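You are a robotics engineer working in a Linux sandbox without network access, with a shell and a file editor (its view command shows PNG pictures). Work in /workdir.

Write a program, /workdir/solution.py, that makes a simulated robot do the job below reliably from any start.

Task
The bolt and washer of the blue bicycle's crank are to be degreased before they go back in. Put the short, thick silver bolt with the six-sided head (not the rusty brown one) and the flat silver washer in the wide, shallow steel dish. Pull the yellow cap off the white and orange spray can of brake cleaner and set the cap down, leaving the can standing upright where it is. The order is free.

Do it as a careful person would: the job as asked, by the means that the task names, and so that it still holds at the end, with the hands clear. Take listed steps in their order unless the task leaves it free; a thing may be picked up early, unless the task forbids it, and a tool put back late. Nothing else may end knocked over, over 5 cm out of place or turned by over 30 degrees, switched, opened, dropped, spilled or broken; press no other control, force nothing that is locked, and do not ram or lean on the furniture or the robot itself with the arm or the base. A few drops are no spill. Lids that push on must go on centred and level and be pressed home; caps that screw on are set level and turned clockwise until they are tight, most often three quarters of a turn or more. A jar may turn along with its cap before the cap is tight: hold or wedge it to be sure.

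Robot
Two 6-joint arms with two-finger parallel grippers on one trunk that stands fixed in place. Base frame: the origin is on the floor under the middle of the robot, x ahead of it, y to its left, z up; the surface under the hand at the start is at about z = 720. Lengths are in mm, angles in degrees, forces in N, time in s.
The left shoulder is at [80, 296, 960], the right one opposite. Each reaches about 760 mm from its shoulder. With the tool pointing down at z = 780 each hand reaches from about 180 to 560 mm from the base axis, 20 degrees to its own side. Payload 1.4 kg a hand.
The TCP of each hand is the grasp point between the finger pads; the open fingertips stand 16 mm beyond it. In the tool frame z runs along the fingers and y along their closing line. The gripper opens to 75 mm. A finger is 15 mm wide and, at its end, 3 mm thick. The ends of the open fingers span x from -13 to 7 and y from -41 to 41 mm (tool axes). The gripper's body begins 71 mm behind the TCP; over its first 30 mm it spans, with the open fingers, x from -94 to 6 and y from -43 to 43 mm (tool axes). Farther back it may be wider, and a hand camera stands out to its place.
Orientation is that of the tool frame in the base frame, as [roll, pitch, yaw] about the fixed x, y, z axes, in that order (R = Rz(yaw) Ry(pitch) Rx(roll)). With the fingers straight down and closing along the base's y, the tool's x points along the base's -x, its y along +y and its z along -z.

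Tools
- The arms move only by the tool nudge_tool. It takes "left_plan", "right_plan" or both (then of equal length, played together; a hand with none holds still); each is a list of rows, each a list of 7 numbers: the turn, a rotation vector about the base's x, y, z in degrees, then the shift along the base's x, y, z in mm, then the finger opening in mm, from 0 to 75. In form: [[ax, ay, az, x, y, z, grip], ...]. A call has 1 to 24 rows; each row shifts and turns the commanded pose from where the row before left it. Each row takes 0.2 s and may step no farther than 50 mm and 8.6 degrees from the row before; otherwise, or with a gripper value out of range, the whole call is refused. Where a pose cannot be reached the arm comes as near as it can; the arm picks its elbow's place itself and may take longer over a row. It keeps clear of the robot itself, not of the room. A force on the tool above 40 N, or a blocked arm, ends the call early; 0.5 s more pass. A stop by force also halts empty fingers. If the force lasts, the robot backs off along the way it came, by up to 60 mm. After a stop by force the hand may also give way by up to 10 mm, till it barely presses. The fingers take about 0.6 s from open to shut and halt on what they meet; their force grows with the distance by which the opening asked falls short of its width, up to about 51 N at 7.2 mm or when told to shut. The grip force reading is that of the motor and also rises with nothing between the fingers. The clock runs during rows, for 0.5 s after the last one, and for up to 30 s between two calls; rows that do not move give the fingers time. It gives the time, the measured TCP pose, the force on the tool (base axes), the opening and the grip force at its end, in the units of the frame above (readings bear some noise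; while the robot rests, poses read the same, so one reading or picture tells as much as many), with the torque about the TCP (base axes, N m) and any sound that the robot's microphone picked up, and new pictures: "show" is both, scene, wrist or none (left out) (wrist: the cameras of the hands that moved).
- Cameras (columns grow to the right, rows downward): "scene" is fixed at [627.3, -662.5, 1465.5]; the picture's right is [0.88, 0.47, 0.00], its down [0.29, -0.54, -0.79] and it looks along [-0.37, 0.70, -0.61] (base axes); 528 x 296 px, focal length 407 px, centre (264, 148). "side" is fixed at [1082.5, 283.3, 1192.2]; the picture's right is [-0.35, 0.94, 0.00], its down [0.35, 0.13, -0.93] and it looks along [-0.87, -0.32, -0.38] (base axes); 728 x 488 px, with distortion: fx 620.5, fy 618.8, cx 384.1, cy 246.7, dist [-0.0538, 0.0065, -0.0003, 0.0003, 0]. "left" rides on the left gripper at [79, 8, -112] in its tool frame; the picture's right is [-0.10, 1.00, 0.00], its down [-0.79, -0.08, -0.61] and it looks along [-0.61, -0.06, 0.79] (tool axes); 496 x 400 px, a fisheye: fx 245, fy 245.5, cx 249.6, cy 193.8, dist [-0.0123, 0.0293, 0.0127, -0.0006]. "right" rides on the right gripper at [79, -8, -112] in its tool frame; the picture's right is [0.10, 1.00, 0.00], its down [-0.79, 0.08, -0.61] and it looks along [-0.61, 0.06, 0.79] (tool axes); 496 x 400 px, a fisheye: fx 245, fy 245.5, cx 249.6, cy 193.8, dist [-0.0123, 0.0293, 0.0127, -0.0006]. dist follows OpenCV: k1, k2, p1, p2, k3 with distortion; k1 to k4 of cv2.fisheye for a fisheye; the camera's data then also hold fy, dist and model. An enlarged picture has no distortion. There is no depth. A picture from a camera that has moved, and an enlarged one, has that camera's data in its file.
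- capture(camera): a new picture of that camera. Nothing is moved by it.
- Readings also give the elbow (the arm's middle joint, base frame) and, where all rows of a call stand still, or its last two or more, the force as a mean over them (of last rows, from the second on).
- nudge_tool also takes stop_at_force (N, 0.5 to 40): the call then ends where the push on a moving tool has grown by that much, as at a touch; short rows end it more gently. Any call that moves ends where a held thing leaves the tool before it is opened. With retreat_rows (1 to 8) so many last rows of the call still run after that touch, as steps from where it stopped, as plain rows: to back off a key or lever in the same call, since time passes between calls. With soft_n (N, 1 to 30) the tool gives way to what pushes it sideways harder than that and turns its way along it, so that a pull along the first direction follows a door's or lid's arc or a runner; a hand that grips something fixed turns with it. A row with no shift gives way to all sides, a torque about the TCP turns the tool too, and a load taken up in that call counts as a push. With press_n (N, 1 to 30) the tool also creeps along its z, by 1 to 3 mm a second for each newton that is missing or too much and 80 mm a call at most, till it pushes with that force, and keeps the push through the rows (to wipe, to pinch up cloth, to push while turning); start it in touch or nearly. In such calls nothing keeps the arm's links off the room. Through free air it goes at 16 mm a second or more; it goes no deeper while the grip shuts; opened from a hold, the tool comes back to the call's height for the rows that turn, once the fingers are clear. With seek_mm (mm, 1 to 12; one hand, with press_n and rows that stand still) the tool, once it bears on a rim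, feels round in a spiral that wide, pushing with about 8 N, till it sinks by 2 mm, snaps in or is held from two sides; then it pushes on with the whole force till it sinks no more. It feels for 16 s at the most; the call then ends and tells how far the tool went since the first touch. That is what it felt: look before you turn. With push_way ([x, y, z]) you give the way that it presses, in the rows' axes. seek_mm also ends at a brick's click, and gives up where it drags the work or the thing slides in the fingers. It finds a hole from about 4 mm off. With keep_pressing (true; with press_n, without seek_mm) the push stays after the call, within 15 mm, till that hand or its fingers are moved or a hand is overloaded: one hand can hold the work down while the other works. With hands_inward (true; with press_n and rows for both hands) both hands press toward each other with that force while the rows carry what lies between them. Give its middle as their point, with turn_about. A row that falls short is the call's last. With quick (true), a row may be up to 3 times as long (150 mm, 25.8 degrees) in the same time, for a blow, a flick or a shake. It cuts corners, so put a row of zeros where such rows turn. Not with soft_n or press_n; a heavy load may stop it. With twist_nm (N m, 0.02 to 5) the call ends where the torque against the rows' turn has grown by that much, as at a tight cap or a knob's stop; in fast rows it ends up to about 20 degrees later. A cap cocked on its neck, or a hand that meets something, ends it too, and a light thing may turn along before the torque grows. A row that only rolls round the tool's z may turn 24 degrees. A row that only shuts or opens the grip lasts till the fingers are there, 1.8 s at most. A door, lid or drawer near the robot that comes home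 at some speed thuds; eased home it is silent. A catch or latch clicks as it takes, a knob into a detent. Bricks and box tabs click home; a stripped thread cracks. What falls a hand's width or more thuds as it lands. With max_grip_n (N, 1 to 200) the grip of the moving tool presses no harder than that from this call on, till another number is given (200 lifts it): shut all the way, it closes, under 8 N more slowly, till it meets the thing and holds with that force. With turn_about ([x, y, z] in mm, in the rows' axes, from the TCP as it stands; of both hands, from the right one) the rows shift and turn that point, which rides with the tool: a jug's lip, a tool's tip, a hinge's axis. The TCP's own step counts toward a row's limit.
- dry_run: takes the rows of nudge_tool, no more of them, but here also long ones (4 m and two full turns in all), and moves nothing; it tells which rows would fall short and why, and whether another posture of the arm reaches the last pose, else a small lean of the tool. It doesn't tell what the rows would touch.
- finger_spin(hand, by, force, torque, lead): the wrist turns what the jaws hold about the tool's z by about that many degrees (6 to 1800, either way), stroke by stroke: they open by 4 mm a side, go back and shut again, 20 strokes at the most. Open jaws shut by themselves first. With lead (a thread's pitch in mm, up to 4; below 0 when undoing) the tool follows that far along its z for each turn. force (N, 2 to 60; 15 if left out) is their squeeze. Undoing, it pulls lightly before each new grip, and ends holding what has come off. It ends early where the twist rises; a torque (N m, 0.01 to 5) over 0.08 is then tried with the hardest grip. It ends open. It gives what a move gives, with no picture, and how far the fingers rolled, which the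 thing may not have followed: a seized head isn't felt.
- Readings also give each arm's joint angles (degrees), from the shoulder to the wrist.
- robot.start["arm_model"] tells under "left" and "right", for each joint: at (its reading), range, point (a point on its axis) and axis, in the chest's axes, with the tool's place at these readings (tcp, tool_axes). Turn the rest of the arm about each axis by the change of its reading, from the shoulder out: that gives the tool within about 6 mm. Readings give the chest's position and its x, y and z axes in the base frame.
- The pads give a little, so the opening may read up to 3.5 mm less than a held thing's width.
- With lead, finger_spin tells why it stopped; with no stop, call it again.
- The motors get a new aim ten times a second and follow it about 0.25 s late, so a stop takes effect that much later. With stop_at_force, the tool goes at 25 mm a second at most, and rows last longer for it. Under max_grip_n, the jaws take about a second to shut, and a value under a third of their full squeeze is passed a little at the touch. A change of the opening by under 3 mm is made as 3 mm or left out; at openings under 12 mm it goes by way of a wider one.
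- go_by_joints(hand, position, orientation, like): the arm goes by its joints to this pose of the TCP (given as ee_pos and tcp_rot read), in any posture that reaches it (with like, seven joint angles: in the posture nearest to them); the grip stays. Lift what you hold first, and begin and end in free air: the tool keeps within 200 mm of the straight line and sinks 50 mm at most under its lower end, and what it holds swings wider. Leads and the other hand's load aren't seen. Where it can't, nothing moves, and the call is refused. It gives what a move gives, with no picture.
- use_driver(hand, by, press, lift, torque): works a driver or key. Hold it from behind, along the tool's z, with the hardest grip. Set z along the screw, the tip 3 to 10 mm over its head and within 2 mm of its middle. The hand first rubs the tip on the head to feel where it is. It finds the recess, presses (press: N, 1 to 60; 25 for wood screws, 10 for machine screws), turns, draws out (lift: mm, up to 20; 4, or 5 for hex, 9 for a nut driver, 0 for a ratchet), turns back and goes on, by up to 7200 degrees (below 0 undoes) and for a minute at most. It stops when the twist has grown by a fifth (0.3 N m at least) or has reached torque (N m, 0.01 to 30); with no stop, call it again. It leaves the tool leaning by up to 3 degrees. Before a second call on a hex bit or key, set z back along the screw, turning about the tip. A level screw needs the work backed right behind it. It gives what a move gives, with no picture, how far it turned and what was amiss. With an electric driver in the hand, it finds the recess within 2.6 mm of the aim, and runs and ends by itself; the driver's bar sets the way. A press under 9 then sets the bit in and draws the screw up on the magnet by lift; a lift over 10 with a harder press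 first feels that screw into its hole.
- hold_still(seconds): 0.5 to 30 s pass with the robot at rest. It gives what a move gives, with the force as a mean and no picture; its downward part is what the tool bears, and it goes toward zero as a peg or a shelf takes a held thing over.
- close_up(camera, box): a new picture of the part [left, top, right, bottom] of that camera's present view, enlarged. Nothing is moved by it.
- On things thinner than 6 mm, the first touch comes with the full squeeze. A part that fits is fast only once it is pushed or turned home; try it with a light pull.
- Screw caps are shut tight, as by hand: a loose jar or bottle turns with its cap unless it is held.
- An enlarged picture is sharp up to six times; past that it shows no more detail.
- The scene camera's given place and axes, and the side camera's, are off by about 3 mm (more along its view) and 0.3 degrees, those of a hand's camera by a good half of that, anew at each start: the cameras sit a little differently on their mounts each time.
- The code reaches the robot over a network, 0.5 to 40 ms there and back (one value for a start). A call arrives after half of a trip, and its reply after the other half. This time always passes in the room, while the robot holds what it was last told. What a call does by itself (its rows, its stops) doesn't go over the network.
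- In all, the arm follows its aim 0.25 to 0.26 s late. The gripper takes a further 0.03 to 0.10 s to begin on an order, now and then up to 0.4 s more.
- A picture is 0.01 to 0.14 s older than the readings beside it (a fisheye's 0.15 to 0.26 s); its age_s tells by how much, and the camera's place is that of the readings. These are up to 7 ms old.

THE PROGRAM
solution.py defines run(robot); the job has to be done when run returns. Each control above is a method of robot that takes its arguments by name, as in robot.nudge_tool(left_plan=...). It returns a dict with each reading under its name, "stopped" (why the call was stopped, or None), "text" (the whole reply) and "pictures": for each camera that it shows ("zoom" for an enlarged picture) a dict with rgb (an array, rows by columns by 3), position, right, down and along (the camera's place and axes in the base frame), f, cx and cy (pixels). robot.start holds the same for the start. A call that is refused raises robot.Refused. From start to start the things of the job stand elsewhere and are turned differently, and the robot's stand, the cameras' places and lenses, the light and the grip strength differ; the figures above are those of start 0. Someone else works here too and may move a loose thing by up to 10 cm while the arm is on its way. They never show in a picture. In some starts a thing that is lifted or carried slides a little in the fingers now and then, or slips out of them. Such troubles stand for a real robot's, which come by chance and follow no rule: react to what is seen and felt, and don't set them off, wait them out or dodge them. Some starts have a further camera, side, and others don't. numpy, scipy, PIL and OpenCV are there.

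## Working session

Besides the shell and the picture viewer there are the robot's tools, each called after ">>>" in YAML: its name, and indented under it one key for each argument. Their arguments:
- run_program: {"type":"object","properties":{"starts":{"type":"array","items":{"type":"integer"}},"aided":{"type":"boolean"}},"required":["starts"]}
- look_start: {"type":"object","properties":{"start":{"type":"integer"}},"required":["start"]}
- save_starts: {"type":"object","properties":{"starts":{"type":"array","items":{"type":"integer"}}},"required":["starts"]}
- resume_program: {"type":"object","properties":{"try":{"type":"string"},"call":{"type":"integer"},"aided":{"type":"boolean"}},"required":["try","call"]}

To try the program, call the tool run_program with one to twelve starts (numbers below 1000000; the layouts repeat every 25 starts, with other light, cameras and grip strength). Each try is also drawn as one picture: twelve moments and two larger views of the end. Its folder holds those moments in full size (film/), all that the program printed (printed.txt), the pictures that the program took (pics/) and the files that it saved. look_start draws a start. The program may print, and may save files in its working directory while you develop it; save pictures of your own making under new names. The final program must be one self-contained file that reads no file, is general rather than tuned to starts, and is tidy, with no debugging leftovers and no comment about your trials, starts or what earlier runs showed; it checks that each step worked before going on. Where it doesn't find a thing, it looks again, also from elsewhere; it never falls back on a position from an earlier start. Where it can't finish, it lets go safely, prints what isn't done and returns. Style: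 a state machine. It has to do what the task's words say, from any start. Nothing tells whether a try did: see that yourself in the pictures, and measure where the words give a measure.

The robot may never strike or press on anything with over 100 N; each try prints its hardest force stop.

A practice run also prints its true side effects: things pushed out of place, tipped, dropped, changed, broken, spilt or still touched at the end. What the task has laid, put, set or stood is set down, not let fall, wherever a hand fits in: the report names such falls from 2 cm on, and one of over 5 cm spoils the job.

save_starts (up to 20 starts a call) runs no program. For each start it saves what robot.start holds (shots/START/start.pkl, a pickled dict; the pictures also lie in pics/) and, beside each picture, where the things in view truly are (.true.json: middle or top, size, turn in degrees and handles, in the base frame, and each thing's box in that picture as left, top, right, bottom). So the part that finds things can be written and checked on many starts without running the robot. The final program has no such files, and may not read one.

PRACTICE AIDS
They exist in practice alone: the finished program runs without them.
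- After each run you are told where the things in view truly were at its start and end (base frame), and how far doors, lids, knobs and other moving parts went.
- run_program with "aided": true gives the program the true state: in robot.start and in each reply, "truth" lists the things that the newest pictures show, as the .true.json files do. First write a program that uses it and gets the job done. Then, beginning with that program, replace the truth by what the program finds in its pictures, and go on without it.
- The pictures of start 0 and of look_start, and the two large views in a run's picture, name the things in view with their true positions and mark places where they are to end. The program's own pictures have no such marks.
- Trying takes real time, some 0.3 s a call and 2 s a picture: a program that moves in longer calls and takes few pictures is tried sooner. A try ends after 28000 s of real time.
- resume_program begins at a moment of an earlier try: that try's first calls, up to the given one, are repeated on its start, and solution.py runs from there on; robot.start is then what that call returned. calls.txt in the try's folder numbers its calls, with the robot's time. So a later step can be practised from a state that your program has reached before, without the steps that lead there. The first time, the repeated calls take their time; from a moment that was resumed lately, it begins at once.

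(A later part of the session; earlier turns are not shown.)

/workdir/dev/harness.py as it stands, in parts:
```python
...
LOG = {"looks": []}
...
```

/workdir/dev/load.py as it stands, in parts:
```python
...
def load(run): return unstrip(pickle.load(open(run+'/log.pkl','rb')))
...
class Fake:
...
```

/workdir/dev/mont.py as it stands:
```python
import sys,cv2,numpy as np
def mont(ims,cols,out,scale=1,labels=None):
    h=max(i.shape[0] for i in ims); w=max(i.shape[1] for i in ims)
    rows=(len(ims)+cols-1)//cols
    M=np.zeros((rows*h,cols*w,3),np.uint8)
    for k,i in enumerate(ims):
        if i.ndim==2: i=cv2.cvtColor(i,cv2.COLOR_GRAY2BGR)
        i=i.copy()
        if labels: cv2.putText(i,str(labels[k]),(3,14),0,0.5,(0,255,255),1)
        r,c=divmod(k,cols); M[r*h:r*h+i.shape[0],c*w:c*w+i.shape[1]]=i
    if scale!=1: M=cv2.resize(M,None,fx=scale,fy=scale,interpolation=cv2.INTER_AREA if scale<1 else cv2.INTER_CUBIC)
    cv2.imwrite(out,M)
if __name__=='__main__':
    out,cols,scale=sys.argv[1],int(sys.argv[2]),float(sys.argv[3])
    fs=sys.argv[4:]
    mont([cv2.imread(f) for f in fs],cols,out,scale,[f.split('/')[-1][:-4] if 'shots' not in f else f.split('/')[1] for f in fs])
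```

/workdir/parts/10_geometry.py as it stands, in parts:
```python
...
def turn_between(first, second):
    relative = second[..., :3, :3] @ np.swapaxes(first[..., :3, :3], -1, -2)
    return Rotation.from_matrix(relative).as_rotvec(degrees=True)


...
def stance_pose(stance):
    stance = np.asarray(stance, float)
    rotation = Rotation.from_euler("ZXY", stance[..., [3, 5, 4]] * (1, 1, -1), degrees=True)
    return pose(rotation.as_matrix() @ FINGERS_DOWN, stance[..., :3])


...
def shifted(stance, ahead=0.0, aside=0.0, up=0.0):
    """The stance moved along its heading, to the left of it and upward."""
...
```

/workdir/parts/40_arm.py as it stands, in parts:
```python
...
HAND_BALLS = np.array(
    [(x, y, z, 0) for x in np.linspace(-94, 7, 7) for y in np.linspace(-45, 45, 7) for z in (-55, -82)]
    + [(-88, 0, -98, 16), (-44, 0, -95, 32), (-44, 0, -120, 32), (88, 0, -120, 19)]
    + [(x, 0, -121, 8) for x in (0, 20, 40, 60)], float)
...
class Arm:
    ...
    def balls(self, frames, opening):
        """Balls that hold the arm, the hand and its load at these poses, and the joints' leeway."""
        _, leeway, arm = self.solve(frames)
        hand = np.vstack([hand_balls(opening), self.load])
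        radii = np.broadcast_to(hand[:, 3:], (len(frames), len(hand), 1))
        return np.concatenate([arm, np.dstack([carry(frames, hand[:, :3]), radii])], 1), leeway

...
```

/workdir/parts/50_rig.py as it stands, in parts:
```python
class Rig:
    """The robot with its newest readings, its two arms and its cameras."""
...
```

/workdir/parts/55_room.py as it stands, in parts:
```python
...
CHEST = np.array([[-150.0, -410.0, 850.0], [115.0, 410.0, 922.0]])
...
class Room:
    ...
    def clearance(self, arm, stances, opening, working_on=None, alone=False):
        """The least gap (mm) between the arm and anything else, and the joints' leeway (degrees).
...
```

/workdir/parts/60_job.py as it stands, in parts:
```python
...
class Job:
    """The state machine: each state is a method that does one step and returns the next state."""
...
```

```bash
cd /workdir; cat parts/20_pictures.py; cat dev/harness.py; cat dev/load.py
```

```text
# ---------------------------------------------------------------------------------- pictures

def blur(image, sigma):
    return cv2.GaussianBlur(image, (0, 0), sigma)


def log_grey(rgb):
    return np.log(cv2.cvtColor(rgb, cv2.COLOR_RGB2GRAY).astype(np.float32) + 12)


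class View:
    """A picture with its camera's lens and pose; free marks the pixels that no finger hides."""

    def __init__(self, picture):
        self.rgb = np.ascontiguousarray(picture["rgb"][..., :3], np.uint8)
        self.size = np.array(self.rgb.shape[1::-1])
        self.focal = np.array([picture["f"], picture.get("fy", picture["f"])], float)
        self.centre = np.array([picture["cx"], picture["cy"]], float)
        self.fisheye = picture["dist"] if picture.get("model") == "fisheye" else None
        axes = np.column_stack([picture["right"], picture["down"], picture["along"]])
        self.pose = pose(Rotation.from_matrix(axes).as_matrix(), picture["position"])
        self.located = False
        self.free = np.ones(self.rgb.shape[:2], np.uint8)
        if self.fisheye is not None:
            self.free = cv2.circle(0 * self.free, self.centre.astype(int).tolist(), 255, 1, -1)

    @property
    def place(self):
        return self.pose[:3, 3]

    def project(self, points):
        local = (points - self.place) @ self.pose[:3, :3]
        if self.fisheye is None:
            scale = 1 / np.maximum(local[..., 2], 1.0)
        else:
            radius = np.hypot(local[..., 0], local[..., 1]) + 1e-6
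            angle = np.arctan2(radius, local[..., 2])
            scale = angle * np.polyval([*self.fisheye[3::-1], 1.0], angle ** 2) / radius
        return local[..., :2] * scale[..., None] * self.focal + self.centre

    def sees(self, pixels):
        inside = np.all((pixels > 1) & (pixels < self.size - 2), -1)
        index = np.clip(pixels, 0, self.size - 1).astype(int)
        return inside & (self.free[index[..., 1], index[..., 0]] > 0)

    def shows(self, point, radius):
        """The share of a disc about the point that is in sight."""
        return self.sees(self.project(point + np.vstack([circle(radius, 8), circle(radius / 2, 4)]))).mean()

    def sample(self, image, points):
        """The image's values at a two-dimensional array of points, and which of them are seen."""
        pixels = self.project(points).astype(np.float32)
        return cv2.remap(image, pixels, None, cv2.INTER_LINEAR), self.sees(pixels)

    def recast(self, points, change):
        """Where the rays to these points would meet the top if the camera were moved by change."""
        rays, place = (points - self.place) @ turn(change[:3]).T, self.place + change[3:]
        return place + rays * (TABLE - place[2]) / rays[:, 2:]

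    def pixel_size(self, points):
        return np.linalg.norm(points - self.place, axis=-1) / self.focal[0]

    def hide(self, parts, border):
        """Mark the convex bodies as hiding what lies behind them."""
        hidden = np.zeros_like(self.free)
        for points in parts:
            pixels = np.clip(self.project(points), -5000, 5000).astype(np.int32)
            cv2.fillConvexPoly(hidden, cv2.convexHull(pixels), 1)
        self.free[cv2.dilate(hidden, np.ones((2 * border + 1,) * 2, np.uint8)) > 0] = 0


def tile_boxes(view, points, zoom):
    """Boxes of a view that, enlarged by zoom, cover these points."""
    pixels = view.project(points)
    pixels = pixels[view.sees(pixels)]
    size = (view.size if view.fisheye is None else np.full(2, view.size[0])) / zoom
    boxes = []
    while len(pixels):
        top = pixels[:, 1].min()
        band = pixels[:, 1] < top + 0.85 * size[1]
        left = pixels[band, 0].min()
        corner = np.clip([left, top] - 0.05 * size, 0, view.size - size)
        boxes.append(np.r_[corner, corner + size].astype(int).tolist())
        pixels = pixels[~(band & (pixels[:, 0] < left + 0.85 * size[0]))]
    return boxes


class TableMap:
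    """The work top's speckle seen from above, at one pixel to the millimetre."""

    AREA = (150, 900, -600, 600)
    PASSES = ((2, 15, 30, 12, 5.0), (2, 12, 7, 10, 2.5), (1, 18, 5, 18, 1.0))

    def __init__(self, tiles):
        self.points = grid(self.AREA, 1)
        self.speckle = np.zeros(self.points.shape[:2], np.float32)
        self.known = np.zeros(self.speckle.shape, bool)
        for tile in tiles:
            speckle, seen = self.flatten(tile, 1)
            self.speckle[seen & ~self.known] = speckle[seen & ~self.known]
            self.known |= seen
        self.layers = [(self.speckle.copy(), self.known.copy(), tiles[0].place)]
        self.first_layers = []
        self.level = np.zeros(self.speckle.shape, np.float32)
        self.unlike = np.ones(self.speckle.shape, np.float32)

    def flatten(self, view, step):
        points = self.points[::step, ::step]
        grey, seen = view.sample(log_grey(view.rgb), points)
        distance = np.linalg.norm(points - view.place, axis=-1)
        seen &= distance ** 2 / (view.place[2] - TABLE) / view.focal[0] < 5
        weight = seen.astype(np.float32)
        fine, coarse = (blur(grey * weight, size / step) / (blur(weight, size / step) + 1e-4)
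                        for size in (1.5, 9.0))
        return np.tanh((fine - coarse) / 0.12) * weight, seen

    def renew(self):
        """Forget where the top was bare, since things may have moved."""
        self.first_layers = self.first_layers or self.layers[1:]
        del self.layers[1:]
        self.unlike[:] = 1

    def add(self, view):
        """Take in a located view. Where two views agree, they show the top itself."""
        speckle, seen = self.flatten(view, 1)
        fresh = seen & (self.level < 0.5) & (~self.known | (len(self.layers) > 1))
        self.speckle[fresh] = speckle[fresh]
        self.known |= seen
        for other, other_seen, other_place in self.layers:
            energy = blur(speckle ** 2, 7) * blur(other ** 2, 7)
            agreement = blur(speckle * other, 7) / np.sqrt(energy + 1e-6) * (seen & other_seen)
            better = agreement > np.maximum(self.level, 0.5)
            self.speckle[better] = (speckle[better] + other[better]) / 2
            self.level = np.maximum(self.level, agreement)
            if np.linalg.norm(view.place - other_place) > 200:
                self.unlike = np.minimum(self.unlike, unlikeness(speckle, other, seen & other_seen, 1.0))
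        self.layers.append((speckle, seen, view.place))

    def match(self, view, step, half, search, stride):
        """Pairs of points: where patches of the view seem to lie, and where the map has them."""
        speckle, seen = self.flatten(view, step)
        reference, known = self.speckle[::step, ::step], self.known[::step, ::step]
        usable = (cv2.blur(seen.astype(np.float32), (2 * half + 1,) * 2) > 0.8) & known
        wide, pairs = half + search, []
        for i, j in itertools.product(*(range(wide, n - wide, stride) for n in speckle.shape)):
            if not usable[i, j]:
                continue
            fit = cv2.matchTemplate(reference[i - wide:i + wide + 1, j - wide:j + wide + 1],
                                    speckle[i - half:i + half + 1, j - half:j + half + 1],
                                    cv2.TM_CCOEFF_NORMED)
            _, best, _, (b, a) = cv2.minMaxLoc(fit)
            if best > 0.4 and 0 < a < 2 * search and 0 < b < 2 * search:
                offset = [a + peak_offset(*fit[a - 1:a + 2, b]), b + peak_offset(*fit[a, b - 1:b + 2])]
                seeming = self.points[i * step, j * step]
                pairs.append([seeming, seeming + step * np.r_[np.array(offset) - search, 0]])
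        return np.array(pairs, float).reshape(-1, 2, 3)

    def locate(self, view, roughly_known):
        """Correct the view's pose so that its picture lies on the map; tell whether that worked."""
        trial = copy.copy(view)
        for step, half, search, stride, tolerance in self.PASSES[roughly_known:]:
            pairs = self.match(trial, step, half, search, stride)
            if len(pairs) < 12:
                return False
            _, good = cv2.findHomography(pairs[:, 0, :2], pairs[:, 1, :2], cv2.RANSAC, tolerance)
            if good is None or good.sum() < 12:
                return False
            pairs = pairs[good.ravel() > 0]

            def misfit(change):
                hits = trial.recast(pairs[:, 0], change)
                return np.r_[(hits - pairs[:, 1])[:, :2].ravel(), 0.02 * change]

            fit = least_squares(misfit, np.zeros(6), loss="soft_l1", f_scale=tolerance / 3)
            trial.pose = moved(trial.pose, fit.x)
        doubt = np.sqrt(np.diag(np.linalg.inv(fit.jac.T @ fit.jac)))
        if len(pairs) < 20 or doubt[:3].max() > 1.0:
            return False
        view.pose = trial.pose
        return True

    def scene_error(self, scene, views):
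        """The turn of the scene camera that makes its map agree best with located views."""
        matches = [self.match(view, *self.PASSES[-1][:4]) for view in views]
        matches = [pairs[np.linalg.norm(pairs[:, 0] - pairs[:, 1], axis=1) < 1.5] for pairs in matches]

        def misfit(changes):
            back = np.r_[-changes[:3], 0, 0, 0]
            gaps = [scene.recast(view.recast(pairs[:, 0], change), back) - pairs[:, 1]
                    for view, pairs, change in zip(views, matches, changes[3:].reshape(-1, 6))]
            return np.r_[np.vstack(gaps)[:, :2].ravel(), changes[:3]]

        fit = least_squares(misfit, np.zeros(3 + 6 * len(views)), loss="soft_l1", f_scale=0.5)
        return np.r_[fit.x[:3], 0, 0, 0]

    def changes(self):
        """How much the top differs from what the first views from the same places showed."""
        scores = [unlikeness(speckle, first, seen & first_seen, 0.0)
                  for (speckle, seen, place), (first, first_seen, first_place)
                  in itertools.product(self.layers, self.first_layers) if np.linalg.norm(place - first_place) < 30]
        return np.sort(scores + [0 * self.unlike], 0)[-3:].mean(0)

    def roughness(self, places, radius):
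        """How unlike the views are within radius of the places: near zero where the top is bare."""
        worst = cv2.dilate(self.unlike, cv2.getStructuringElement(cv2.MORPH_ELLIPSE, (2 * radius + 1,) * 2))
        index = np.moveaxis(places[..., :2] - [self.AREA[0], self.AREA[2]], -1, 0)
        return ndimage.map_coordinates(worst, index, order=0, cval=1.0)


def unlikeness(first, second, seen, unseen):
    return np.sqrt(blur(np.where(seen, blur(first - second, 1.5) ** 2, unseen), 4))


def peak_offset(before, peak, after):
    return 0.5 * (before - after) / (before - 2 * peak + after - 1e-9)




# ---- development harness
import pickle, time, traceback
np.set_printoptions(suppress=True, linewidth=220, precision=2)
LOG = {"looks": []}
TRACE = []
CALLS = [0, 0.0]
def trace(*a):
    TRACE.append("[%d %.0f] " % (CALLS[0], CALLS[1]) + " ".join("%.2f" % x if isinstance(x, float) else str(x) for x in a))
Found.__repr__ = lambda f: "<%s%s fit %.2f>" % (f.place.round(1), "" if f.axis[2] > .99 else f.axis.round(2), f.fit)
def keep(tag, **what):
    LOG["looks"].append(dict(tag=tag, call=CALLS[0], **what))
def strip(o):
    if isinstance(o, View): return ("View", dict(o.__dict__))
    if isinstance(o, Found): return dict(o.__dict__)
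    if isinstance(o, dict): return {k: strip(v) for k, v in o.items()}
    if isinstance(o, (list, tuple)): return [strip(v) for v in o]
    return o
class Spy:
    def __init__(self, robot):
        self._r = robot; self.start = robot.start; self.Refused = robot.Refused
    def __getattr__(self, name):
        f = getattr(self._r, name)
        def call(**k):
            r = f(**k); CALLS[0] += 1
            if "time" in r: CALLS[1] = r["time"]
            if name == "nudge_tool":
                for s in ("left", "right"):
                    if s + "_plan" in k:
                        extra = [l for l in r["text"].splitlines() if any(w in l for w in ("sound", "hear", "short", "left the"))]
                        trace("   nudge", s, len(k[s + "_plan"]), np.array(r[s + "_ee_pos"]), "F", np.array(r[s + "_ft_force"]), "w", r[s + "_gripper_width"], "g", r[s + "_grasp_force"], r["stopped"] or "", *extra)
            if r.get("truth"): LOG.setdefault("truth", []).append((CALLS[0], r["truth"]))
            return r
        return call
MAIN = run
def run(robot):
    t0 = time.time()
    try:
        MAIN(Spy(robot))
    except Exception:
        print(traceback.format_exc()[-1500:])
    finally:
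        open("trace.txt", "w").write("\n".join(TRACE) + "\n")
        pickle.dump(strip(LOG), open("log.pkl", "wb"))
        print("calls %d, robot time %.0f, real %.0f, cpu %.0f" % (CALLS[0], CALLS[1], time.time() - t0, time.process_time()))
import glob,pickle,json,time,sys
def trace(*a): pass
for f in sorted(glob.glob('/workdir/parts/*.py')): exec(compile(open(f).read(),f,'exec'))
exec(open('/workdir/dev/mont.py').read().split("if __name__")[0])
np.set_printoptions(suppress=True,linewidth=200,precision=2)
def unstrip(o):
    if isinstance(o,tuple) and len(o)==2 and isinstance(o[0],str) and o[0]=='View':
        v=View.__new__(View); v.__dict__.update(o[1]); return v
    if isinstance(o,dict): return {k:unstrip(v) for k,v in o.items()}
    if isinstance(o,list): return [unstrip(v) for v in o]
    return o
def load(run): return unstrip(pickle.load(open(run+'/log.pkl','rb')))
def truth(n):
    th={}
    for f in glob.glob(f'/workdir/shots/{n%25}/pics/*.true.json'):
        for t in json.load(open(f))['things']: th[t['name']]=np.array(t['centre'])
    return th
class Fake:
    def __init__(s,n): s.start=pickle.load(open(f'/workdir/shots/{n}/start.pkl','rb'))
```

```bash
cd /workdir; ls runs | tail -20; awk '{n=substr($1,2)+0} n>=100 && n<=120' runs/019_start9/trace.txt | cut -c1-700
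```

```text
016_start10
016_start19
016_start2
016_start23
016_start5
016_start8
017_start10
017_start12
017_start2
017_start23
018_start10
018_start12
018_start2
018_start23
019_start1
019_start19
019_start21
019_start23
019_start5
019_start9
[100 86] locate left True [242.01 158.19 771.73] [-1.03 -0.48  0.32] [-0.07  0.05 -0.36]
[101 86] track can <[416.7 -12.1 808. ] fit 0.72> 1.00
[101 86] track dish <[404. 342. 762.] fit 0.76> 1.39
[102 86] sight washer <[241.2 162.  721. ] fit 0.94> [0. 0. 0.] 1
[102 86] STATE pinch
[102 86] creep left [  1.01   2.42 -20.84] [ 0.44  0.14 -0.05]
[103 88]    nudge left 3 [241.3 162.9 766.7] F [-0.9 -0.2  1.6] w 38.10 g 0.10 
[103 88] creep left [  1.32   1.11 -15.77] [ 0.18 -0.18  0.35]
[104 90]    nudge left 3 [241.7 162.8 766.6] F [-0.2 -0.9  2.9] w 38.10 g 0.10 
[104 90] creep left [  0.92   1.21 -15.7 ] [ 0.24 -0.1   0.25]
[105 91]    nudge left 3 [241.7 162.9 766.6] F [-1.8 -0.7  0.9] w 38.10 g 0.00 
[105 91] creep left [  0.92   1.1  -15.7 ] [ 0.24 -0.1   0.25]
[106 92]    nudge left 3 [241.7 162.9 766.6] F [-0.3  0.1  1.2] w 38.10 g 0.10 
[106 92] creep left [  0.92   1.1  -15.7 ] [ 0.24 -0.1   0.25]
[107 92] locate left True [242.02 159.72 766.65] [-0.08  0.21  0.07] [ 0.06 -0.06  0.05]
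[108 92] sight washer <[241.2 162.  721. ] fit 0.94> [0. 0. 0.] 1
[108 92] creep left [  1.     0.89 -29.77] [ 0.18 -0.04  0.2 ]
[109 93]    nudge left 3 [241.7 163.  766.5] F [-0.3 -0.8  2.9] w 38.10 g 0.10  left hand out of reach, approached as far as the arm can: row 1 (row 1: the arm would meet the robot's body; short by 5.0 mm and 0.0 degrees)
[109 93] creep left [  0.99   0.79 -29.67] [ 0.17 -0.04  0.2 ]
[110 94]    nudge left 3 [241.6 163.  766.5] F [-0.2 -0.4  1.5] w 38.10 g 0.00  left hand out of reach, approached as far as the arm can: row 1 (row 1: the arm would meet the robot's body; short by 4.0 mm and 0.0 degrees)
[110 94] creep left [  1.1    0.79 -29.67] [ 0.18 -0.04  0.2 ]
[111 94]    nudge left 3 [241.6 163.  766.5] F [0.  0.1 0.9] w 38.10 g 0.10  left hand out of reach, approached as far as the arm can: row 1 (row 1: the arm would meet the robot's body; short by 4.0 mm and 0.0 degrees)
[111 94] creep left [  1.1    0.79 -29.67] [ 0.18 -0.04  0.2 ]
[112 96]    nudge left 6 [236.9 161.6 804.6] F [ 1.2  1.  -1.8] w 38.10 g 0.10 
[112 96] down [-6.25 -2.21 67.41 -0.59 -0.51 -0.21]
[113 98]    nudge left 3 [237.9 160.5 806.5] F [-1.1  1.  -0.8] w 0.00 g 42.20 
[113 98] TROUBLE the fingers missed the washer
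[113 98] STATE recover
[114 99]    nudge left 4 [237.9 160.5 806.6] F [-0.8  1.3  0.5] w 0.00 g 41.90 
[115 100]    nudge right 2 [ 290.7 -404.6  986.9] F [ 1.3 -1.4  0.1] w 75.10 g 0.10 
[116 102]    nudge left 6 [234.7 157.  846.6] F [ 1.1  1.  -2.4] w 0.00 g 42.70 
[117 103]    nudge left 3 [234.7 156.9 846.7] F [ 0.9  0.4 -1.4] w 38.10 g 0.00 
[118 103] locate left True [234.87 153.93 846.07] [ 0.82  0.27 -0.05] [0.09 0.04 0.32]
[119 103] track can <[416.7 -11.1 808. ] fit 0.74> 1.14
[119 103] track dish <[403. 342. 762.] fit 0.75> 1.61
[119 103] route left 18 0 [[235.0, 154.0, 846.0, -37.0, 9.0, -0.0], [290.0, 400.0, 985.0, 0.0, 5.0, 0.0]]
[120 106]    nudge left 7 [250.6 241.6 938.9] F [ 1.   0.7 -2.8] w 38.10 g 0.00 
[120 106] TROUBLE the left hand fell short of its place
[120 106] STATE recover
```

```bash
cd /workdir; ls dev; grep -l dry_run dev/*.py; cat dev/kin.py; cat dev/e8.py; cat dev/build.sh; cat dev/edit.py; cat dev/show2.py
```

```text
base.py
build.sh
e1.py
e2.py
e3.py
e4.py
e5.py
e6.py
e7.py
e8.py
edit.py
harness.py
kin.py
load.py
mont.py
reg.py
show.py
show2.py
t1.py
t10.py
t11.py
t12.py
t13.py
t14.py
t15.py
t16.py
t17.py
t18.py
t19.py
t2.py
t20.py
t21.py
t22.py
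t23.py
t24.py
t25.py
t26.py
t27.py
t28.py
t29.py
t3.py
t30.py
t4.py
t5.py
t6.py
t7.py
t8.py
t9.py
# ideal-kinematics test of the planning: kin.py first last [shuffle seed]
exec(open('dev/load.py').read())
import io,contextlib
TR=[]
def trace(*a): TR.append(' '.join(str(x) for x in a))
def keep(*a,**k): pass
class Ideal:
    class Refused(Exception): pass
    def __init__(s,n,world):
        s.start=Fake(n).start; s.world=world; s.held={}; s.job=None; s.worst=(99,''); s.lee=(99,''); s.rows=0; s.high=0
        s.cmd={a:pose(Rotation.from_euler('xyz',s.start[a+'_tcp_rot'],degrees=True).as_matrix(),s.start[a+'_ee_pos']) for a in('left','right')}
        s.w={'left':75.,'right':75.}; s.act=dict(s.cmd)
    def nudge_tool(s,**k):
        out={'stopped':None}
        for a in('left','right'):
            rows=k.get(a+'_plan')
            if not rows: continue
            arm=getattr(s.job.rig,a); assert len(rows)<=24; frames=[]
            for r in rows:
                r=np.array(r); assert np.linalg.norm(r[:3])<8.6 and np.linalg.norm(r[3:6])<50; s.rows+=1
                s.cmd[a]=moved(s.cmd[a],r[:6]); p=s.cmd[a].copy()
                pts=carry(p,np.vstack([hand_balls(s.w[a])[len(HAND_BALLS):,:3],arm.load[:,:3]]))
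                fl=TABLE+(DISH_FLOOR if apart(p[:3,3],s.world['dish'])<63 else 0)
                p[2,3]+=max(0,fl-pts[:,2].min()); s.act[a]=p; frames.append(p)
                if r[6]>0:
                    s.w[a]=r[6]
                    if a in s.held:
                        n,off=s.held.pop(a)
                        if n!='can':
                            q=carry(p,off[None])[0]; s.world[n]=np.r_[q[:2],fl+LOOSE[n].lies[0][0]]
                elif a not in s.held:
                    n=min(s.world,key=lambda n:np.linalg.norm(s.world[n]-p[:3,3])+99*(n=='dish'))
                    s.w[a]={'washer':18,'bolt':13,'can':65,'cap':65}[n]; s.held[a]=(n,carry(np.linalg.inv(p),s.world[n][None])[0])
            g,l=s.job.room.clearance(arm,np.array([pose_stance(f) for f in frames]),s.w[a],'can' if s.job.now in('hold_can','grip_cap','pull_cap','lift_cap') else s.job.task if s.job.now in ('pinch','set_down','approach') else None)
            s.worst=min(s.worst,(round(g.min(),1),s.job.now+' '+a)); s.lee=min(s.lee,(round(l.min(),1),s.job.now+' '+a))
            if len(arm.load) and s.job.task!='cap': s.high=max(s.high,max(f[2,3] for f in frames)-TABLE)
            out.update({a+'_ee_pos':p[:3,3],a+'_tcp_rot':Rotation.from_matrix(p[:3,:3]).as_euler('xyz',degrees=True),a+'_gripper_width':s.w[a]})
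        return out
class Bare:
    def roughness(s,p,r): return np.where((p[...,0]>270+r)&(p[...,0]<560-r),.1,.6)
class T(Job):
    def calibrate(s):
        s.rig.map=Bare(); s.rig.look=lambda arm:type('V',(),{'located':True}); s.rig.left.sightings=[1]; return s.survey
    def survey(s):
        for a in s.rig.arms: s.go(a,own(a,LOOKOUTS[0]))
        for n in s.missing(): s.things[n]=Found(s.rig.robot.world[n].copy(),AX.get(n,UP),1.)
        return s.choose
    def watch(s,arm): pass
    def sight(s,v,r=0):
        s.things[s.task]=Found(s.rig.robot.world[s.task].copy(),AX.get(s.task,UP),1.); return s.things[s.task]
    def check_cap(s):
        s.go_above(s.arm,(*s.arm.stance[:4],15,0),back=60); s.done.add('cap'); return s.choose
def follow(views,shape,place,reach,rise=0): return Found(place,UP,1.),1
_tr=trace
def trace(*a):
    if a[0]=='STATE': J.now=a[1]
    _tr(*a)
if __name__=='__main__':
  for n in range(int(sys.argv[1]),int(sys.argv[2])):
    t=truth(n); AX={}
    W={'can':np.r_[t['brake cleaner can'][:2],808],'dish':np.r_[t['parts dish'][:2],762],'washer':np.r_[t['22 mm washer'][:2],721],'bolt':np.r_[t['crank bolt'][:2],735]}
    note=''
    if len(sys.argv)>3:
        rng=np.random.default_rng(int(sys.argv[3])*100+n); k=sys.argv[4] if len(sys.argv)>4 else rng.choice(list(W))
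        while True:
            a=rng.uniform(0,6.28); q=W[k]+rng.uniform(50,100)*np.array([np.cos(a),np.sin(a),0])
            if all(apart(q,W[o])>Room.RADII[k]+Room.RADII[o]+15 for o in W if o!=k) and q[0]>230+Room.RADII[k]: break
        W[k]=q; note='%s->%s'%(k,q[:2].round())
        if k=='bolt': a=rng.uniform(0,6.28); AX['bolt']=np.array([.93*np.cos(a),.93*np.sin(a),.36]); q[2]=729.3
    W['cap']=W['can']+(0,0,65)
    R=Ideal(n,W); J=R.job=T(R); TR.clear(); t0=time.time(); b=io.StringIO()
    with contextlib.redirect_stdout(b): J.run()
    print(n,note,'done',len(J.done),'tries',list(J.tries.values()),'gap',R.worst,'lee',R.lee,'high %.0f rows %d %.0fs'%(R.high,R.rows,time.time()-t0),'|'.join(b.getvalue().splitlines()[:3]),flush=True)
    open('/tmp/kin_%d.txt'%n,'w').write('\n'.join(l for l in TR if not l.startswith('creep')))
class Faulty(Job):
    def slip(self):
        arm=self.arm; print("INJECTED slip of",self.task,"at",arm.stance.round())
        self.faults.pop(self.task)
        arm.grip=float(arm.width+4 if self.task=="cap" else arm.width+9); arm.play(arm.still(2))
        for a in self.rig.arms: a.strain(a.joints,np.zeros(3))
        arm.grip=0.0; arm.play(arm.still(3)); raise Trouble("slip")
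    def lift_cap(self):
        if self.faults.get("cap")=="lift": self.slip()
        return Job.lift_cap(self)
    def carry(self):
        f=self.faults.get(self.task)
        if f=="carry":
            self.watch(self.arm); route=self.room.route(self.arm,shifted(self.destination(),up=45)); self.arm.move(route[:max(1,int(len(route)*self.rng.uniform(.3,.9)))])
        if f: self.slip()
        return Job.carry(self)
def MAIN(robot):
    J=Faulty(robot); J.rng=np.random.default_rng(int(abs(robot.start["left_ee_pos"][0])*10))
    J.faults={"cap":"lift","bolt":J.rng.choice(["lift","carry"]),"washer":J.rng.choice(["lift","carry","",""])}
    J.run()
#!/bin/bash
# dev/build.sh [final] [extra.py]
cd /workdir
if [ "$1" = final ]; then cat parts/*.py | grep -v '#DBG$' > solution.py
else cat parts/*.py dev/harness.py $1 > solution.py; fi
python3 -m py_compile solution.py && wc -l solution.py
def edit(p,*pairs):
    s=open('/workdir/parts/'+p).read()
    for a,b in pairs:
        assert s.count(a)>=1,(p,a); s=s.replace(a,b)
    open('/workdir/parts/'+p,'w').write(s)
def cut(p,a,b):
    s=open('/workdir/parts/'+p).read(); i=s.index(a); return s[i:s.index(b,i)]
import sys; __name__='m'
exec(open('dev/show.py').read())
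run,tags,lo,hi=sys.argv[1],sys.argv[2].split(','),int(sys.argv[3]),int(sys.argv[4]); ims=[]
for l in load(run)['looks']:
    if l['tag'] in tags and lo<=l['call']<=hi:
        for v in l['views']:
            im=v.rgb[...,::-1].copy()
            if l.get('found'): draw(im,v,globals().get(l.get('name','can').upper()),l['found'],(0,255,0))
            for k,f in l.get('things',{}).items(): draw(im,v,globals()[k.upper()],f,(0,255,0))
            cv2.putText(im,'%s %d'%(l['tag'],l['call']),(4,14),0,.5,(0,255,255)); ims.append(im)
mont(ims,min(len(ims),3 if len(ims)<10 else 4),'v/show.png')
```

View /workdir/start0/pics/000_side.png

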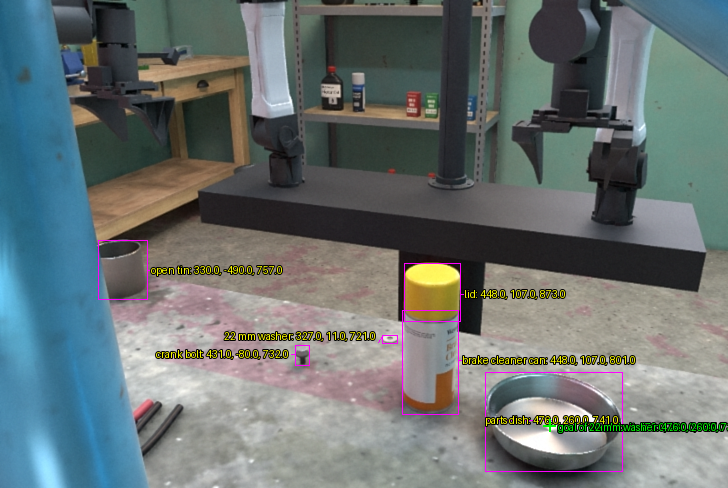

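```bash
cd /workdir; cat > dev/e9.py <<'EOF'
def MAIN(robot):
    J=Job(robot); rng=np.random.default_rng(1); out=[]
    arm=J.rig.left
    n=0
    while n<350:
        st=np.array([rng.uniform(170,330),rng.uniform(-30,420),rng.choice([735,735,750,770,800,850,900,940]),rng.uniform(-100,100),rng.choice([0,0,5,10,20,30,45,60]),rng.choice([0,0,0,-15,15])])
        g,l=J.room.clearance(arm,st,38.,"washer",alone=True)
        if l[0]<4 or not -15<g[0]<45: continue
        f=stance_pose(st); here=arm.aim
        mid=stance_pose(shifted(st,ahead=0)+np.array([100,0,0,0,0,0]))
        rows=[np.r_[turn_between(a,b),b[:3,3]-a[:3,3],38.].tolist() for a,b in ((here,mid),(mid,f))]
        try: r=robot.dry_run(left_plan=rows)
        except robot.Refused as e: print(e); continue
        if n<2: print({k:v for k,v in r.items() if k!='pictures'})
        out.append((st,g[0],l[0],r["text"])); n+=1
    LOG["dry"]=out
EOF
dev/build.sh dev/e9.py
```

```text
1792 solution.py
```

>>> run_program:
  starts: [9]

```text
start 9: the program ran to its end; ended at 13 s after 350 calls; force stops 0; side effects: none; picture: runs/020_start9/film.png
truly, at the start (base frame, mm): crank bolt middle [362.0, -147.0, 732.0], turned -168.0 degrees; parts dish middle [405.0, 339.0, 741.0], turned -62.0 degrees; 22 mm washer middle [241.0, 158.0, 721.0], turned -88.0 degrees; brake cleaner can middle [419.0, -14.0, 801.0], turned -137.0 degrees; lid middle [419.0, -14.0, 873.0], turned -137.0 degrees; screwdriver middle [658.0, 211.0, 728.0], turned -152.0 degrees
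truly, at the end (base frame, mm): crank bolt middle [362.0, -147.0, 732.0], turned -168.0 degrees; parts dish middle [405.0, 339.0, 741.0], turned -62.0 degrees; 22 mm washer middle [241.0, 158.0, 721.0], turned -88.0 degrees; brake cleaner can middle [419.0, -14.0, 801.0], turned -137.0 degrees; lid middle [419.0, -14.0, 873.0], turned -137.0 degrees; screwdriver middle [658.0, 211.0, 728.0], turned -152.0 degrees
{'stopped': None, 'text': 'every row is in reach', 'every row is in reach': ''}
{'stopped': None, 'text': "left hand would fall short: row 2 (row 2: the arm would meet the robot's body; short by 4.0 mm and 0.0 degrees; no clear posture reaches the last pose from here; it does with the tool turned by [-12.0, 8.0, -5.0] degrees about the base axes)", 'left hand would fall short': "row 2 (row 2: the arm would meet the robot's body; short by 4.0 mm and 0.0 degrees; no clear posture reaches the last pose from here; it does with the tool turned by [-12.0, 8.0, -5.0] degrees about the base axes)"}
calls 350, robot time 0, real 57, cpu 2
```

```bash
cd /workdir; cat > dev/t31.py <<'EOF'
exec(open('dev/load.py').read())
import re
D=load('runs/020_start9')['dry']
R=Rig(Fake(9)); arm=R.left
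rows=[]
for st,g,l,t in D:
    b=arm.balls(stance_pose(st[None]),38.)[0][0]
    out=np.maximum(CHEST[0]-b[:,:3],b[:,:3]-CHEST[1]).max(-1)-b[:,3]
    i=out.argmin()
    m=re.search(r'row (\d): ([^;]*); short by ([\d.]+)',t)
    cam=b[9+len(HAND_BALLS)-5]
    rows.append((out.min(),i,st,m.groups() if m else None,cam,l))
rows.sort(key=lambda r:-r[0])
print(len(rows),sum(r[3] is not None for r in rows))
for r in rows:
    if r[3] and r[0]>0: print('%.0f'%r[0],r[1],r[2].round(),r[3],r[4][:3].round(),'lee %.0f'%r[5])
print('ok ones')
for r in rows:
    if not r[3] and r[0]<30: print('%.0f'%r[0],r[1],r[2].round(),r[4][:3].round())
EOF
python3 dev/t31.py | cut -c1-150 | awk 'NR<70 || NR%4==0' | head -130
```

```text
350 200
75 164 [223.  13. 735. -96.  20. -15.] ('2', 'the arm would meet the other arm', '52.0') [256. 134. 815.] lee 58
49 3 [225. 417. 750.  91.  20.   0.] ('2', "the arm would meet the robot's body", '3.0') [228. 293. 833.] lee 18
45 230 [179.  20. 940.  21.   0.   0.] ('1', 'the arm would meet the other arm', '61.0') [  97.  -11. 1060.] lee 21
44 178 [195. 217. 850. -95.  10. -15.] ('2', "the arm would meet the robot's body", '15.0') [232. 322. 949.] lee 34
43 110 [291. 181. 735.  33.  30.   0.] ('2', "the arm would meet the robot's body", '8.0') [177. 107. 795.] lee 28
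42 230 [175.  29. 940.   5.  20.   0.] ('1', 'the arm would meet the other arm', '68.0') [  52.   19. 1023.] lee 26
42 110 [262. 175. 735.   4.   0.  15.] ('2', "the arm would meet the robot's body", '3.0') [176. 138. 851.] lee 50
42 110 [210. 320. 735. -70.   5.   0.] ('2', "the arm would meet the robot's body", '19.0') [176. 412. 847.] lee 12
42 110 [219. 341. 900.  -2.  20.   0.] ('2', "the arm would meet the robot's body", '3.0') [ 95. 345. 983.] lee 29
41 110 [260. 295. 735.  38.  10.   0.] ('2', "the arm would meet the robot's body", '11.0') [175. 230. 838.] lee 23
41 110 [255.  -3. 850. -50.  20.   0.] ('1', 'the arm would meet the other arm', '65.0') [175.  92. 933.] lee 60
39 110 [271. -21. 750.  34.   5. -15.] ('2', "the arm would meet the robot's body", '13.0') [173. -53. 858.] lee 32
39 110 [271. 364. 735.  44.  30.   0.] ('2', "the arm would meet the robot's body", '14.0') [173. 270. 795.] lee 10
39 110 [208. 349. 900.  29.  20.  15.] ('2', "the arm would meet the robot's body", '25.0') [111. 270. 980.] lee 31
38 110 [218. 125. 735. -58.  30. -15.] ('2', "the arm would meet the robot's body", '11.0') [160. 249. 793.] lee 16
38 110 [225.  23. 770. -53.   0.   0.] ('1', 'the arm would meet the other arm', '89.0') [172.  93. 890.] lee 52
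38 140 [174.  23. 940. -28.   0.   0.] ('1', 'the arm would meet the other arm', '86.0') [  96.   64. 1060.] lee 20
37 194 [178. 277. 900. -12.  10.   0.] ('2', "the arm would meet the robot's body", '56.0') [  73.  299. 1003.] lee 29
37 110 [257. 193. 735. -13.   0.   0.] ('2', "the arm would meet the robot's body", '8.0') [171. 213. 855.] lee 38
37 176 [186. 153. 850. -80.   0. -15.] ('2', "the arm would meet the robot's body", '22.0') [201. 245. 966.] lee 36
36 230 [178.  25. 940.  21.  30.   0.] ('1', 'the arm would meet the other arm', '54.0') [  50.  -24. 1000.] lee 18
36 110 [257.  92. 735.  46.  30.   0.] ('2', "the arm would meet the robot's body", '25.0') [162.  -6. 795.] lee 15
36 110 [294. 369. 735.  -8.  30.   0.] ('2', "the arm would meet the robot's body", '16.0') [160. 389. 795.] lee 15
36 110 [300. 331. 735.   9.  30.   0.] ('2', "the arm would meet the robot's body", '12.0') [166. 309. 795.] lee 13
36 3 [198.   2. 750. -86.   0.   0.] ('1', 'the arm would meet the other arm', '150.0') [192.  90. 870.] lee 55
35 110 [235. 330. 770.  58.  20.   0.] ('2', "the arm would meet the robot's body", '20.0') [169. 225. 853.] lee 13
35 0 [211. 281. 800. -75.  45.   0.] ('2', "the arm would meet the robot's body", '27.0') [172. 423. 823.] lee 12
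34 110 [201. 299. 770.  55.   5.  15.] ('2', "the arm would meet the robot's body", '7.0') [168. 202. 878.] lee 25
33 110 [281.  29. 735.  35.  20. -15.] ('2', "the arm would meet the robot's body", '19.0') [167. -24. 815.] lee 30
33 110 [271.  29. 735. -16.  10.   0.] ('2', 'the arm would meet the other arm', '27.0') [167.  59. 838.] lee 59
33 2 [229. 360. 800.  83.   0. -15.] ('2', "the arm would meet the robot's body", '14.0') [187. 276. 916.] lee 16
33 94 [176. 316. 735. -83.  20. -15.] ('2', "the arm would meet the robot's body", '40.0') [183. 441. 815.] lee 18
33 194 [197. 340. 770. -81.   5.   0.] ('2', "the arm would meet the robot's body", '32.0') [181. 436. 882.] lee 11
32 110 [218. 213. 735.  61.  10.   0.] ('2', "the arm would meet the robot's body", '23.0') [166. 118. 838.] lee 18
32 110 [224. -30. 850. -57.  10.   0.] ('1', 'the arm would meet the other arm', '133.0') [166.  61. 953.] lee 45
31 110 [308.  36. 940. -13.  45.   0.] ('1', 'the arm would meet the other arm', '46.0') [165.  70. 963.] lee 52
31 110 [206. 120. 750. -61.  20. -15.] ('2', "the arm would meet the robot's body", '13.0') [165. 238. 830.] lee 25
31 140 [177.  35. 940. -92.  10.   0.] ('1', 'the arm would meet the other arm', '93.0') [ 181.  143. 1043.] lee 30
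30 140 [175.  51. 940. -92.   5.   0.] ('1', 'the arm would meet the other arm', '86.0') [ 178.  150. 1052.] lee 25
30 110 [202. 344. 750. -56.  10. -15.] ('2', "the arm would meet the robot's body", '11.0') [164. 448. 849.] lee 25
30 3 [200.  74. 750. -95.   5.   0.] ('2', "the arm would meet the robot's body", '36.0') [210. 172. 862.] lee 43
30 110 [300.  68. 800.  -1.  30.   0.] ('2', 'the arm would meet the other arm', '26.0') [164.  69. 860.] lee 44
30 110 [279. 151. 770. -26.  30. -15.] ('2', "the arm would meet the robot's body", '14.0') [164. 225. 828.] lee 18
27 110 [240. 411. 735.  26.   0.   0.] ('2', "the arm would meet the robot's body", '22.0') [161. 372. 855.] lee 36
26 110 [222. 214. 750. -46.   0.   0.] ('2', "the arm would meet the robot's body", '6.0') [160. 277. 870.] lee 29
26 110 [209. 184. 735.  67.  20.   0.] ('2', "the arm would meet the robot's body", '30.0') [160.  71. 818.] lee 8
26 110 [256. 249. 735. -39.  20.   0.] ('2', "the arm would meet the robot's body", '17.0') [160. 326. 818.] lee 14
26 3 [251. 160. 735.  -7.  30.  15.] ('2', "the arm would meet the robot's body", '61.0') [114. 161. 793.] lee 24
25 110 [266. -14. 800.  -2.  10.   0.] ('1', 'the arm would meet the other arm', '81.0') [159. -10. 903.] lee 51
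25 110 [212.  57. 850. -45.   0.  15.] ('1', 'the arm would meet the other arm', '80.0') [128.  97. 966.] lee 35
25 110 [174.  17. 850.  47.   0.  15.] ('1', 'the arm would meet the other arm', '76.0') [138. -69. 966.] lee 13
25 110 [226.  75. 735.  40.   0.   0.] ('2', "the arm would meet the robot's body", '26.0') [159.  19. 855.] lee 34
25 110 [227. 166. 735.  46.   5.   0.] ('2', "the arm would meet the robot's body", '29.0') [159.  96. 847.] lee 26
24 2 [297.  -7. 850. -24.  60. -15.] ('2', "the arm would meet the robot's body", '17.0') [160.  49. 834.] lee 24
24 110 [221. 308. 735. -28.   0. -15.] ('2', "the arm would meet the robot's body", '19.0') [158. 378. 851.] lee 30
24 110 [274. 136. 735.  12.  20.  15.] ('2', "the arm would meet the robot's body", '23.0') [158.  88. 815.] lee 47
24 110 [285. -11. 800. -28.  30.  15.] ('1', 'the arm would meet the other arm', '126.0') [158.  39. 858.] lee 60
24 110 [239. 278. 735. -23.   0.   0.] ('2', "the arm would meet the robot's body", '20.0') [158. 313. 855.] lee 28
24 256 [177.  24. 900.  46.   0.   0.] ('1', 'the arm would meet the other arm', '30.0') [ 116.  -39. 1020.] lee 13
23 3 [187.  -3. 735. -82.   5.   0.] ('1', 'the arm would meet the other arm', '153.0') [173.  94. 847.] lee 61
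23 110 [246. -10. 735. -36.   0.  15.] ('1', 'the arm would meet the other arm', '153.0') [157.  17. 851.] lee 43
23 3 [181. 295. 735.  80.   0.   0.] ('2', "the arm would meet the robot's body", '47.0') [166. 209. 855.] lee 7
23 4 [310.  58. 750.  10.  60.  15.] ('2', "the arm would meet the robot's body", '5.0') [164.  36. 734.] lee 27
22 176 [176. 317. 900. -46.   5.   0.] ('2', "the arm would meet the robot's body", '4.0') [ 108.  387. 1012.] lee 25
22 110 [215. 321. 770. -52.  20. -15.] ('2', "the arm would meet the robot's body", '14.0') [156. 431. 850.] lee 24
22 3 [193. 278. 735.  73.  30.   0.] ('2', "the arm would meet the robot's body", '42.0') [152. 148. 795.] lee 9
22 110 [182. 356. 940. -37.  45.   0.] ('2', "the arm would meet the robot's body", '5.0') [ 65. 444. 963.] lee 7
22 110 [265. 279. 940. -12.  45.   0.] ('2', "the arm would meet the robot's body", '19.0') [121. 309. 963.] lee 24
21 110 [215. -27. 850. -50.   5.   0.] ('1', 'the arm would meet the other arm', '136.0') [152.  49. 962.] lee 39
21 110 [208. 287. 735. -60.  10.   0.] ('2', "the arm would meet the robot's body", '19.0') [155. 380. 838.] lee 11
20 110 [246. 304. 735.  26.   0. -15.] ('2', "the arm would meet the robot's body", '30.0') [154. 293. 851.] lee 25
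19 110 [290.  34. 800.  19.  45.  15.] ('1', 'the arm would meet the other arm', '115.0') [153. -20. 822.] lee 38
19 110 [198. 149. 900. -45.  30.   0.] ('2', "the arm would meet the robot's body", '21.0') [102. 246. 960.] lee 26
18 110 [296.  56. 900.  12.  45.   0.] ('1', 'the arm would meet the other arm', '60.0') [152.  26. 923.] lee 46
18 176 [174. 309. 900. -34.  20.   0.] ('2', "the arm would meet the robot's body", '4.0') [ 72. 378. 983.] lee 25
16 160 [173.  91. 900. -95.  10.   0.] ('1', 'the arm would meet the other arm', '14.0') [ 182.  198. 1003.] lee 38
16 178 [179. 250. 735. -89.  45.   0.] ('2', "the arm would meet the robot's body", '52.0') [177. 397. 758.] lee 5
15 0 [232. 139. 770.  42.  45.   0.] ('2', "the arm would meet the robot's body", '61.0') [123.  40. 793.] lee 6
13 110 [252. -29. 735. -21.  20.   0.] ('1', 'the arm would meet the other arm', '102.0') [136.  15. 818.] lee 61
13 110 [221. 378. 735.   4.  20.   0.] ('2', "the arm would meet the robot's body", '82.0') [ 98. 370. 818.] lee 9
12 110 [229. 169. 735.  19.   5.  15.] ('2', "the arm would meet the robot's body", '36.0') [146. 109. 843.] lee 42
12 110 [216. 107. 850. -64.  10.  15.] ('1', 'the arm would meet the other arm', '28.0') [146. 192. 949.] lee 41
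10 110 [189. 301. 735. -47.   5. -15.] ('2', "the arm would meet the robot's body", '31.0') [144. 392. 843.] lee 20
9 110 [216. 352. 750. -47.  10.   0.] ('2', "the arm would meet the robot's body", '24.0') [143. 431. 853.] lee 15
7 110 [194.  -0. 770.  36.   0.  15.] ('1', 'the arm would meet the other arm', '99.0') [141. -77. 886.] lee 24
5 3 [192. 161. 735. -13.  20.   0.] ('1', "the arm would meet the robot's body", '41.0') [ 71. 188. 818.] lee 13
4 3 [255. 297. 735. -26.  45. -15.] ('2', "the arm would meet the robot's body", '8.0') [125. 367. 757.] lee 4
3 110 [212. -21. 770. -42.  30. -15.] ('2', 'the arm would meet the other arm', '80.0') [122.  82. 828.] lee 37
1 3 [284. 142. 750. -15.  45.  15.] ('2', "the arm would meet the robot's body", '13.0') [140. 174. 772.] lee 16
1 110 [244. 180. 800.  36.  30.   0.] ('2', "the arm would meet the robot's body", '51.0') [135.  99. 860.] lee 26
29 3 [311.  63. 750.  12.  45. -15.] [166.  38. 772.]
27 110 [308. 180. 850.   5.  45.   0.] [161. 167. 873.]
26 3 [255.  76. 750. -82.  20.  15.] [216. 196. 830.]
23 3 [251. 410. 735. -41.  20.  15.] [144. 476. 815.]
22 110 [195. 251. 940.  23.  45.   0.] [ 60. 193. 963.]
21 110 [219. 227. 940. -62.  45.  15.] [144. 353. 962.]
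20 3 [329. 309. 735. -34.  45.  15.] [203. 385. 757.]
19 3 [294.  68. 735. -19.  45.   0.] [155. 116. 758.]
17 110 [218. 135. 900.  35.  30. -15.] [ 97.  70. 958.]
14 110 [251. 374. 800. -33.  20.   0.] [148. 442. 883.]
10 3 [253.  84. 735. -43.  45. -15.] [149. 188. 757.]
8 110 [245. 419. 800.  34.  20.   0.] [142. 350. 883.]
2 110 [215. 402. 800. -20.   0.   0.] [132. 431. 920.]
-0 110 [218. 187. 800.  16.   0.   0.] [134. 163. 920.]
-6 110 [236. 204. 800.  -3.  10.   0.] [128. 210. 903.]
-10 3 [307. 108. 770. -31.  60.   0.] [180. 184. 754.]
```

```bash
cd /workdir; for r in runs/01[3-9]_*; do n=$(grep -c "out of reach" $r/trace.txt 2>/dev/null); [ "$n" != 0 ] && echo $r $n $(grep -o "row [0-9]*: [^;]*" $r/trace.txt | sed 's/row [0-9]*: //' | sort | uniq -c | tr '\n' ' '); done; grep -h "out of reach" runs/01[3-9]_*/trace.txt | grep -v "robot's body" | cut -c1-260 | head -20
```

```text
runs/019_start9 37 37 the arm would meet the robot's body
```

```bash
cd /workdir; python3 - <<'EOF'
import pickle
s=pickle.load(open('shots/9/start.pkl','rb'))
print(s.keys())
print(s['arm_model'])
for n in range(25):
    s=pickle.load(open(f'shots/{n}/start.pkl','rb')); print(n,s['chest position'],s['arm_model']['left']['point'][0])
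EOF
```

```text
dict_keys(['stopped', 'text', 'time', 'left_ee_pos', 'left_tcp_rot', 'left_ft_force', 'left_moment', 'left_gripper_width', 'left_grasp_force', 'left_joint angles', 'left_elbow', 'right_ee_pos', 'right_tcp_rot', 'right_ft_force', 'right_moment', 'right_gripper_width', 'right_grasp_force', 'right_joint angles', 'right_elbow', 'chest position', 'chest axes', 'pictures', 'arm_model'])
{'left': {'at': [10.72, 6.57, 0.0, 89.89, 84.42, 90.26, 10.74], 'range': [[-148.0, 173.0], [-88.0, 118.0], [0.0, 0.0], [2.0, 175.0], [-88.0, 88.0], [2.0, 178.0], [-118.0, 118.0]], 'point': [[60.0, 300.0, -40.9], [79.6, 296.3, 0.0], [79.6, 296.3, 0.0], [109.3, 290.6, 262.3], [355.2, 244.1, 294.3], [392.9, 237.0, 219.7], [353.5, 244.6, 185.0]], 'axis': [[0.0, 0.0, -1.0], [0.186, 0.9826, 0.0], [0.0, 0.0, 0.0], [0.186, 0.9826, 0.0], [0.186, 0.9826, 0.0], [0.9824, -0.186, -0.0154], [0.0143, -0.0074, 0.9999]], 'slides': [False, False, False, False, False, False, False], 'tcp': [307.7, 245.6, 54.7], 'tool_axes': [[-0.9999, -0.0004, 0.0143], [-0.0003, 1.0, 0.0074], [-0.0143, 0.0074, -0.9999]]}, 'right': {'at': [44.17, 17.12, 0.0, 81.75, 80.86, 90.13, 44.0], 'range': [[-148.0, 173.0], [-88.0, 118.0], [0.0, 0.0], [2.0, 175.0], [-88.0, 88.0], [2.0, 178.0], [-118.0, 118.0]], 'point': [[60.0, -300.0, -40.9], [74.3, -286.0, 0.0], [74.3, -286.0, 0.0], [130.1, -231.9, 252.3], [310.3, -56.8, 273.8], [338.9, -29.0, 200.0], [310.8, -56.5, 164.5]], 'axis': [[0.0, 0.0, 1.0], [-0.6968, 0.7172, 0.0], [0.0, 0.0, 0.0], [-0.6968, 0.7172, 0.0], [-0.6968, 0.7172, 0.0], [-0.7172, -0.6968, -0.0048], [0.005, 0.0017, -1.0]], 'slides': [False, False, False, False, False, False, False], 'tcp': [267.4, -56.4, 33.3], 'tool_axes': [[-1.0, -0.0029, -0.005], [-0.0029, 1.0, 0.0017], [0.005, 0.0017, -1.0]]}}
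0 [-0.0, 0.0, 959.9] [60.0, 300.0, -40.9]
1 [-0.0, 0.1, 959.9] [60.0, 300.0, -40.9]
2 [0.0, -0.0, 959.8] [60.0, 300.0, -40.9]
3 [0.1, 0.0, 959.9] [60.0, 300.0, -40.9]
4 [-0.2, 0.0, 960.1] [60.0, 300.0, -40.9]
5 [0.1, -0.1, 960.1] [60.0, 300.0, -40.9]
6 [0.1, -0.1, 960.1] [60.0, 300.0, -40.9]
7 [0.0, -0.1, 960.1] [60.0, 300.0, -40.9]
8 [-0.0, -0.0, 960.0] [60.0, 300.0, -40.9]
9 [-0.2, 0.0, 960.0] [60.0, 300.0, -40.9]
10 [0.0, -0.0, 960.0] [60.0, 300.0, -40.9]
11 [-0.1, -0.2, 960.1] [60.0, 300.0, -40.9]
12 [-0.0, 0.3, 960.0] [60.0, 300.0, -40.9]
13 [-0.1, -0.0, 960.1] [60.0, 300.0, -40.9]
14 [-0.2, -0.0, 960.1] [60.0, 300.0, -40.9]
15 [-0.0, -0.0, 960.0] [60.0, 300.0, -40.9]
16 [-0.1, 0.1, 960.0] [60.0, 300.0, -40.9]
17 [-0.2, -0.0, 960.0] [60.0, 300.0, -40.9]
18 [-0.0, 0.0, 959.8] [60.0, 300.0, -40.9]
19 [-0.1, -0.0, 959.9] [60.0, 300.0, -40.9]
20 [-0.0, 0.1, 960.2] [60.0, 300.0, -40.9]
21 [-0.0, 0.1, 959.9] [60.0, 300.0, -40.9]
22 [0.1, 0.0, 960.1] [60.0, 300.0, -40.9]
23 [0.0, 0.2, 960.1] [60.0, 300.0, -40.9]
24 [0.0, 0.1, 959.9] [60.0, 300.0, -40.9]
```

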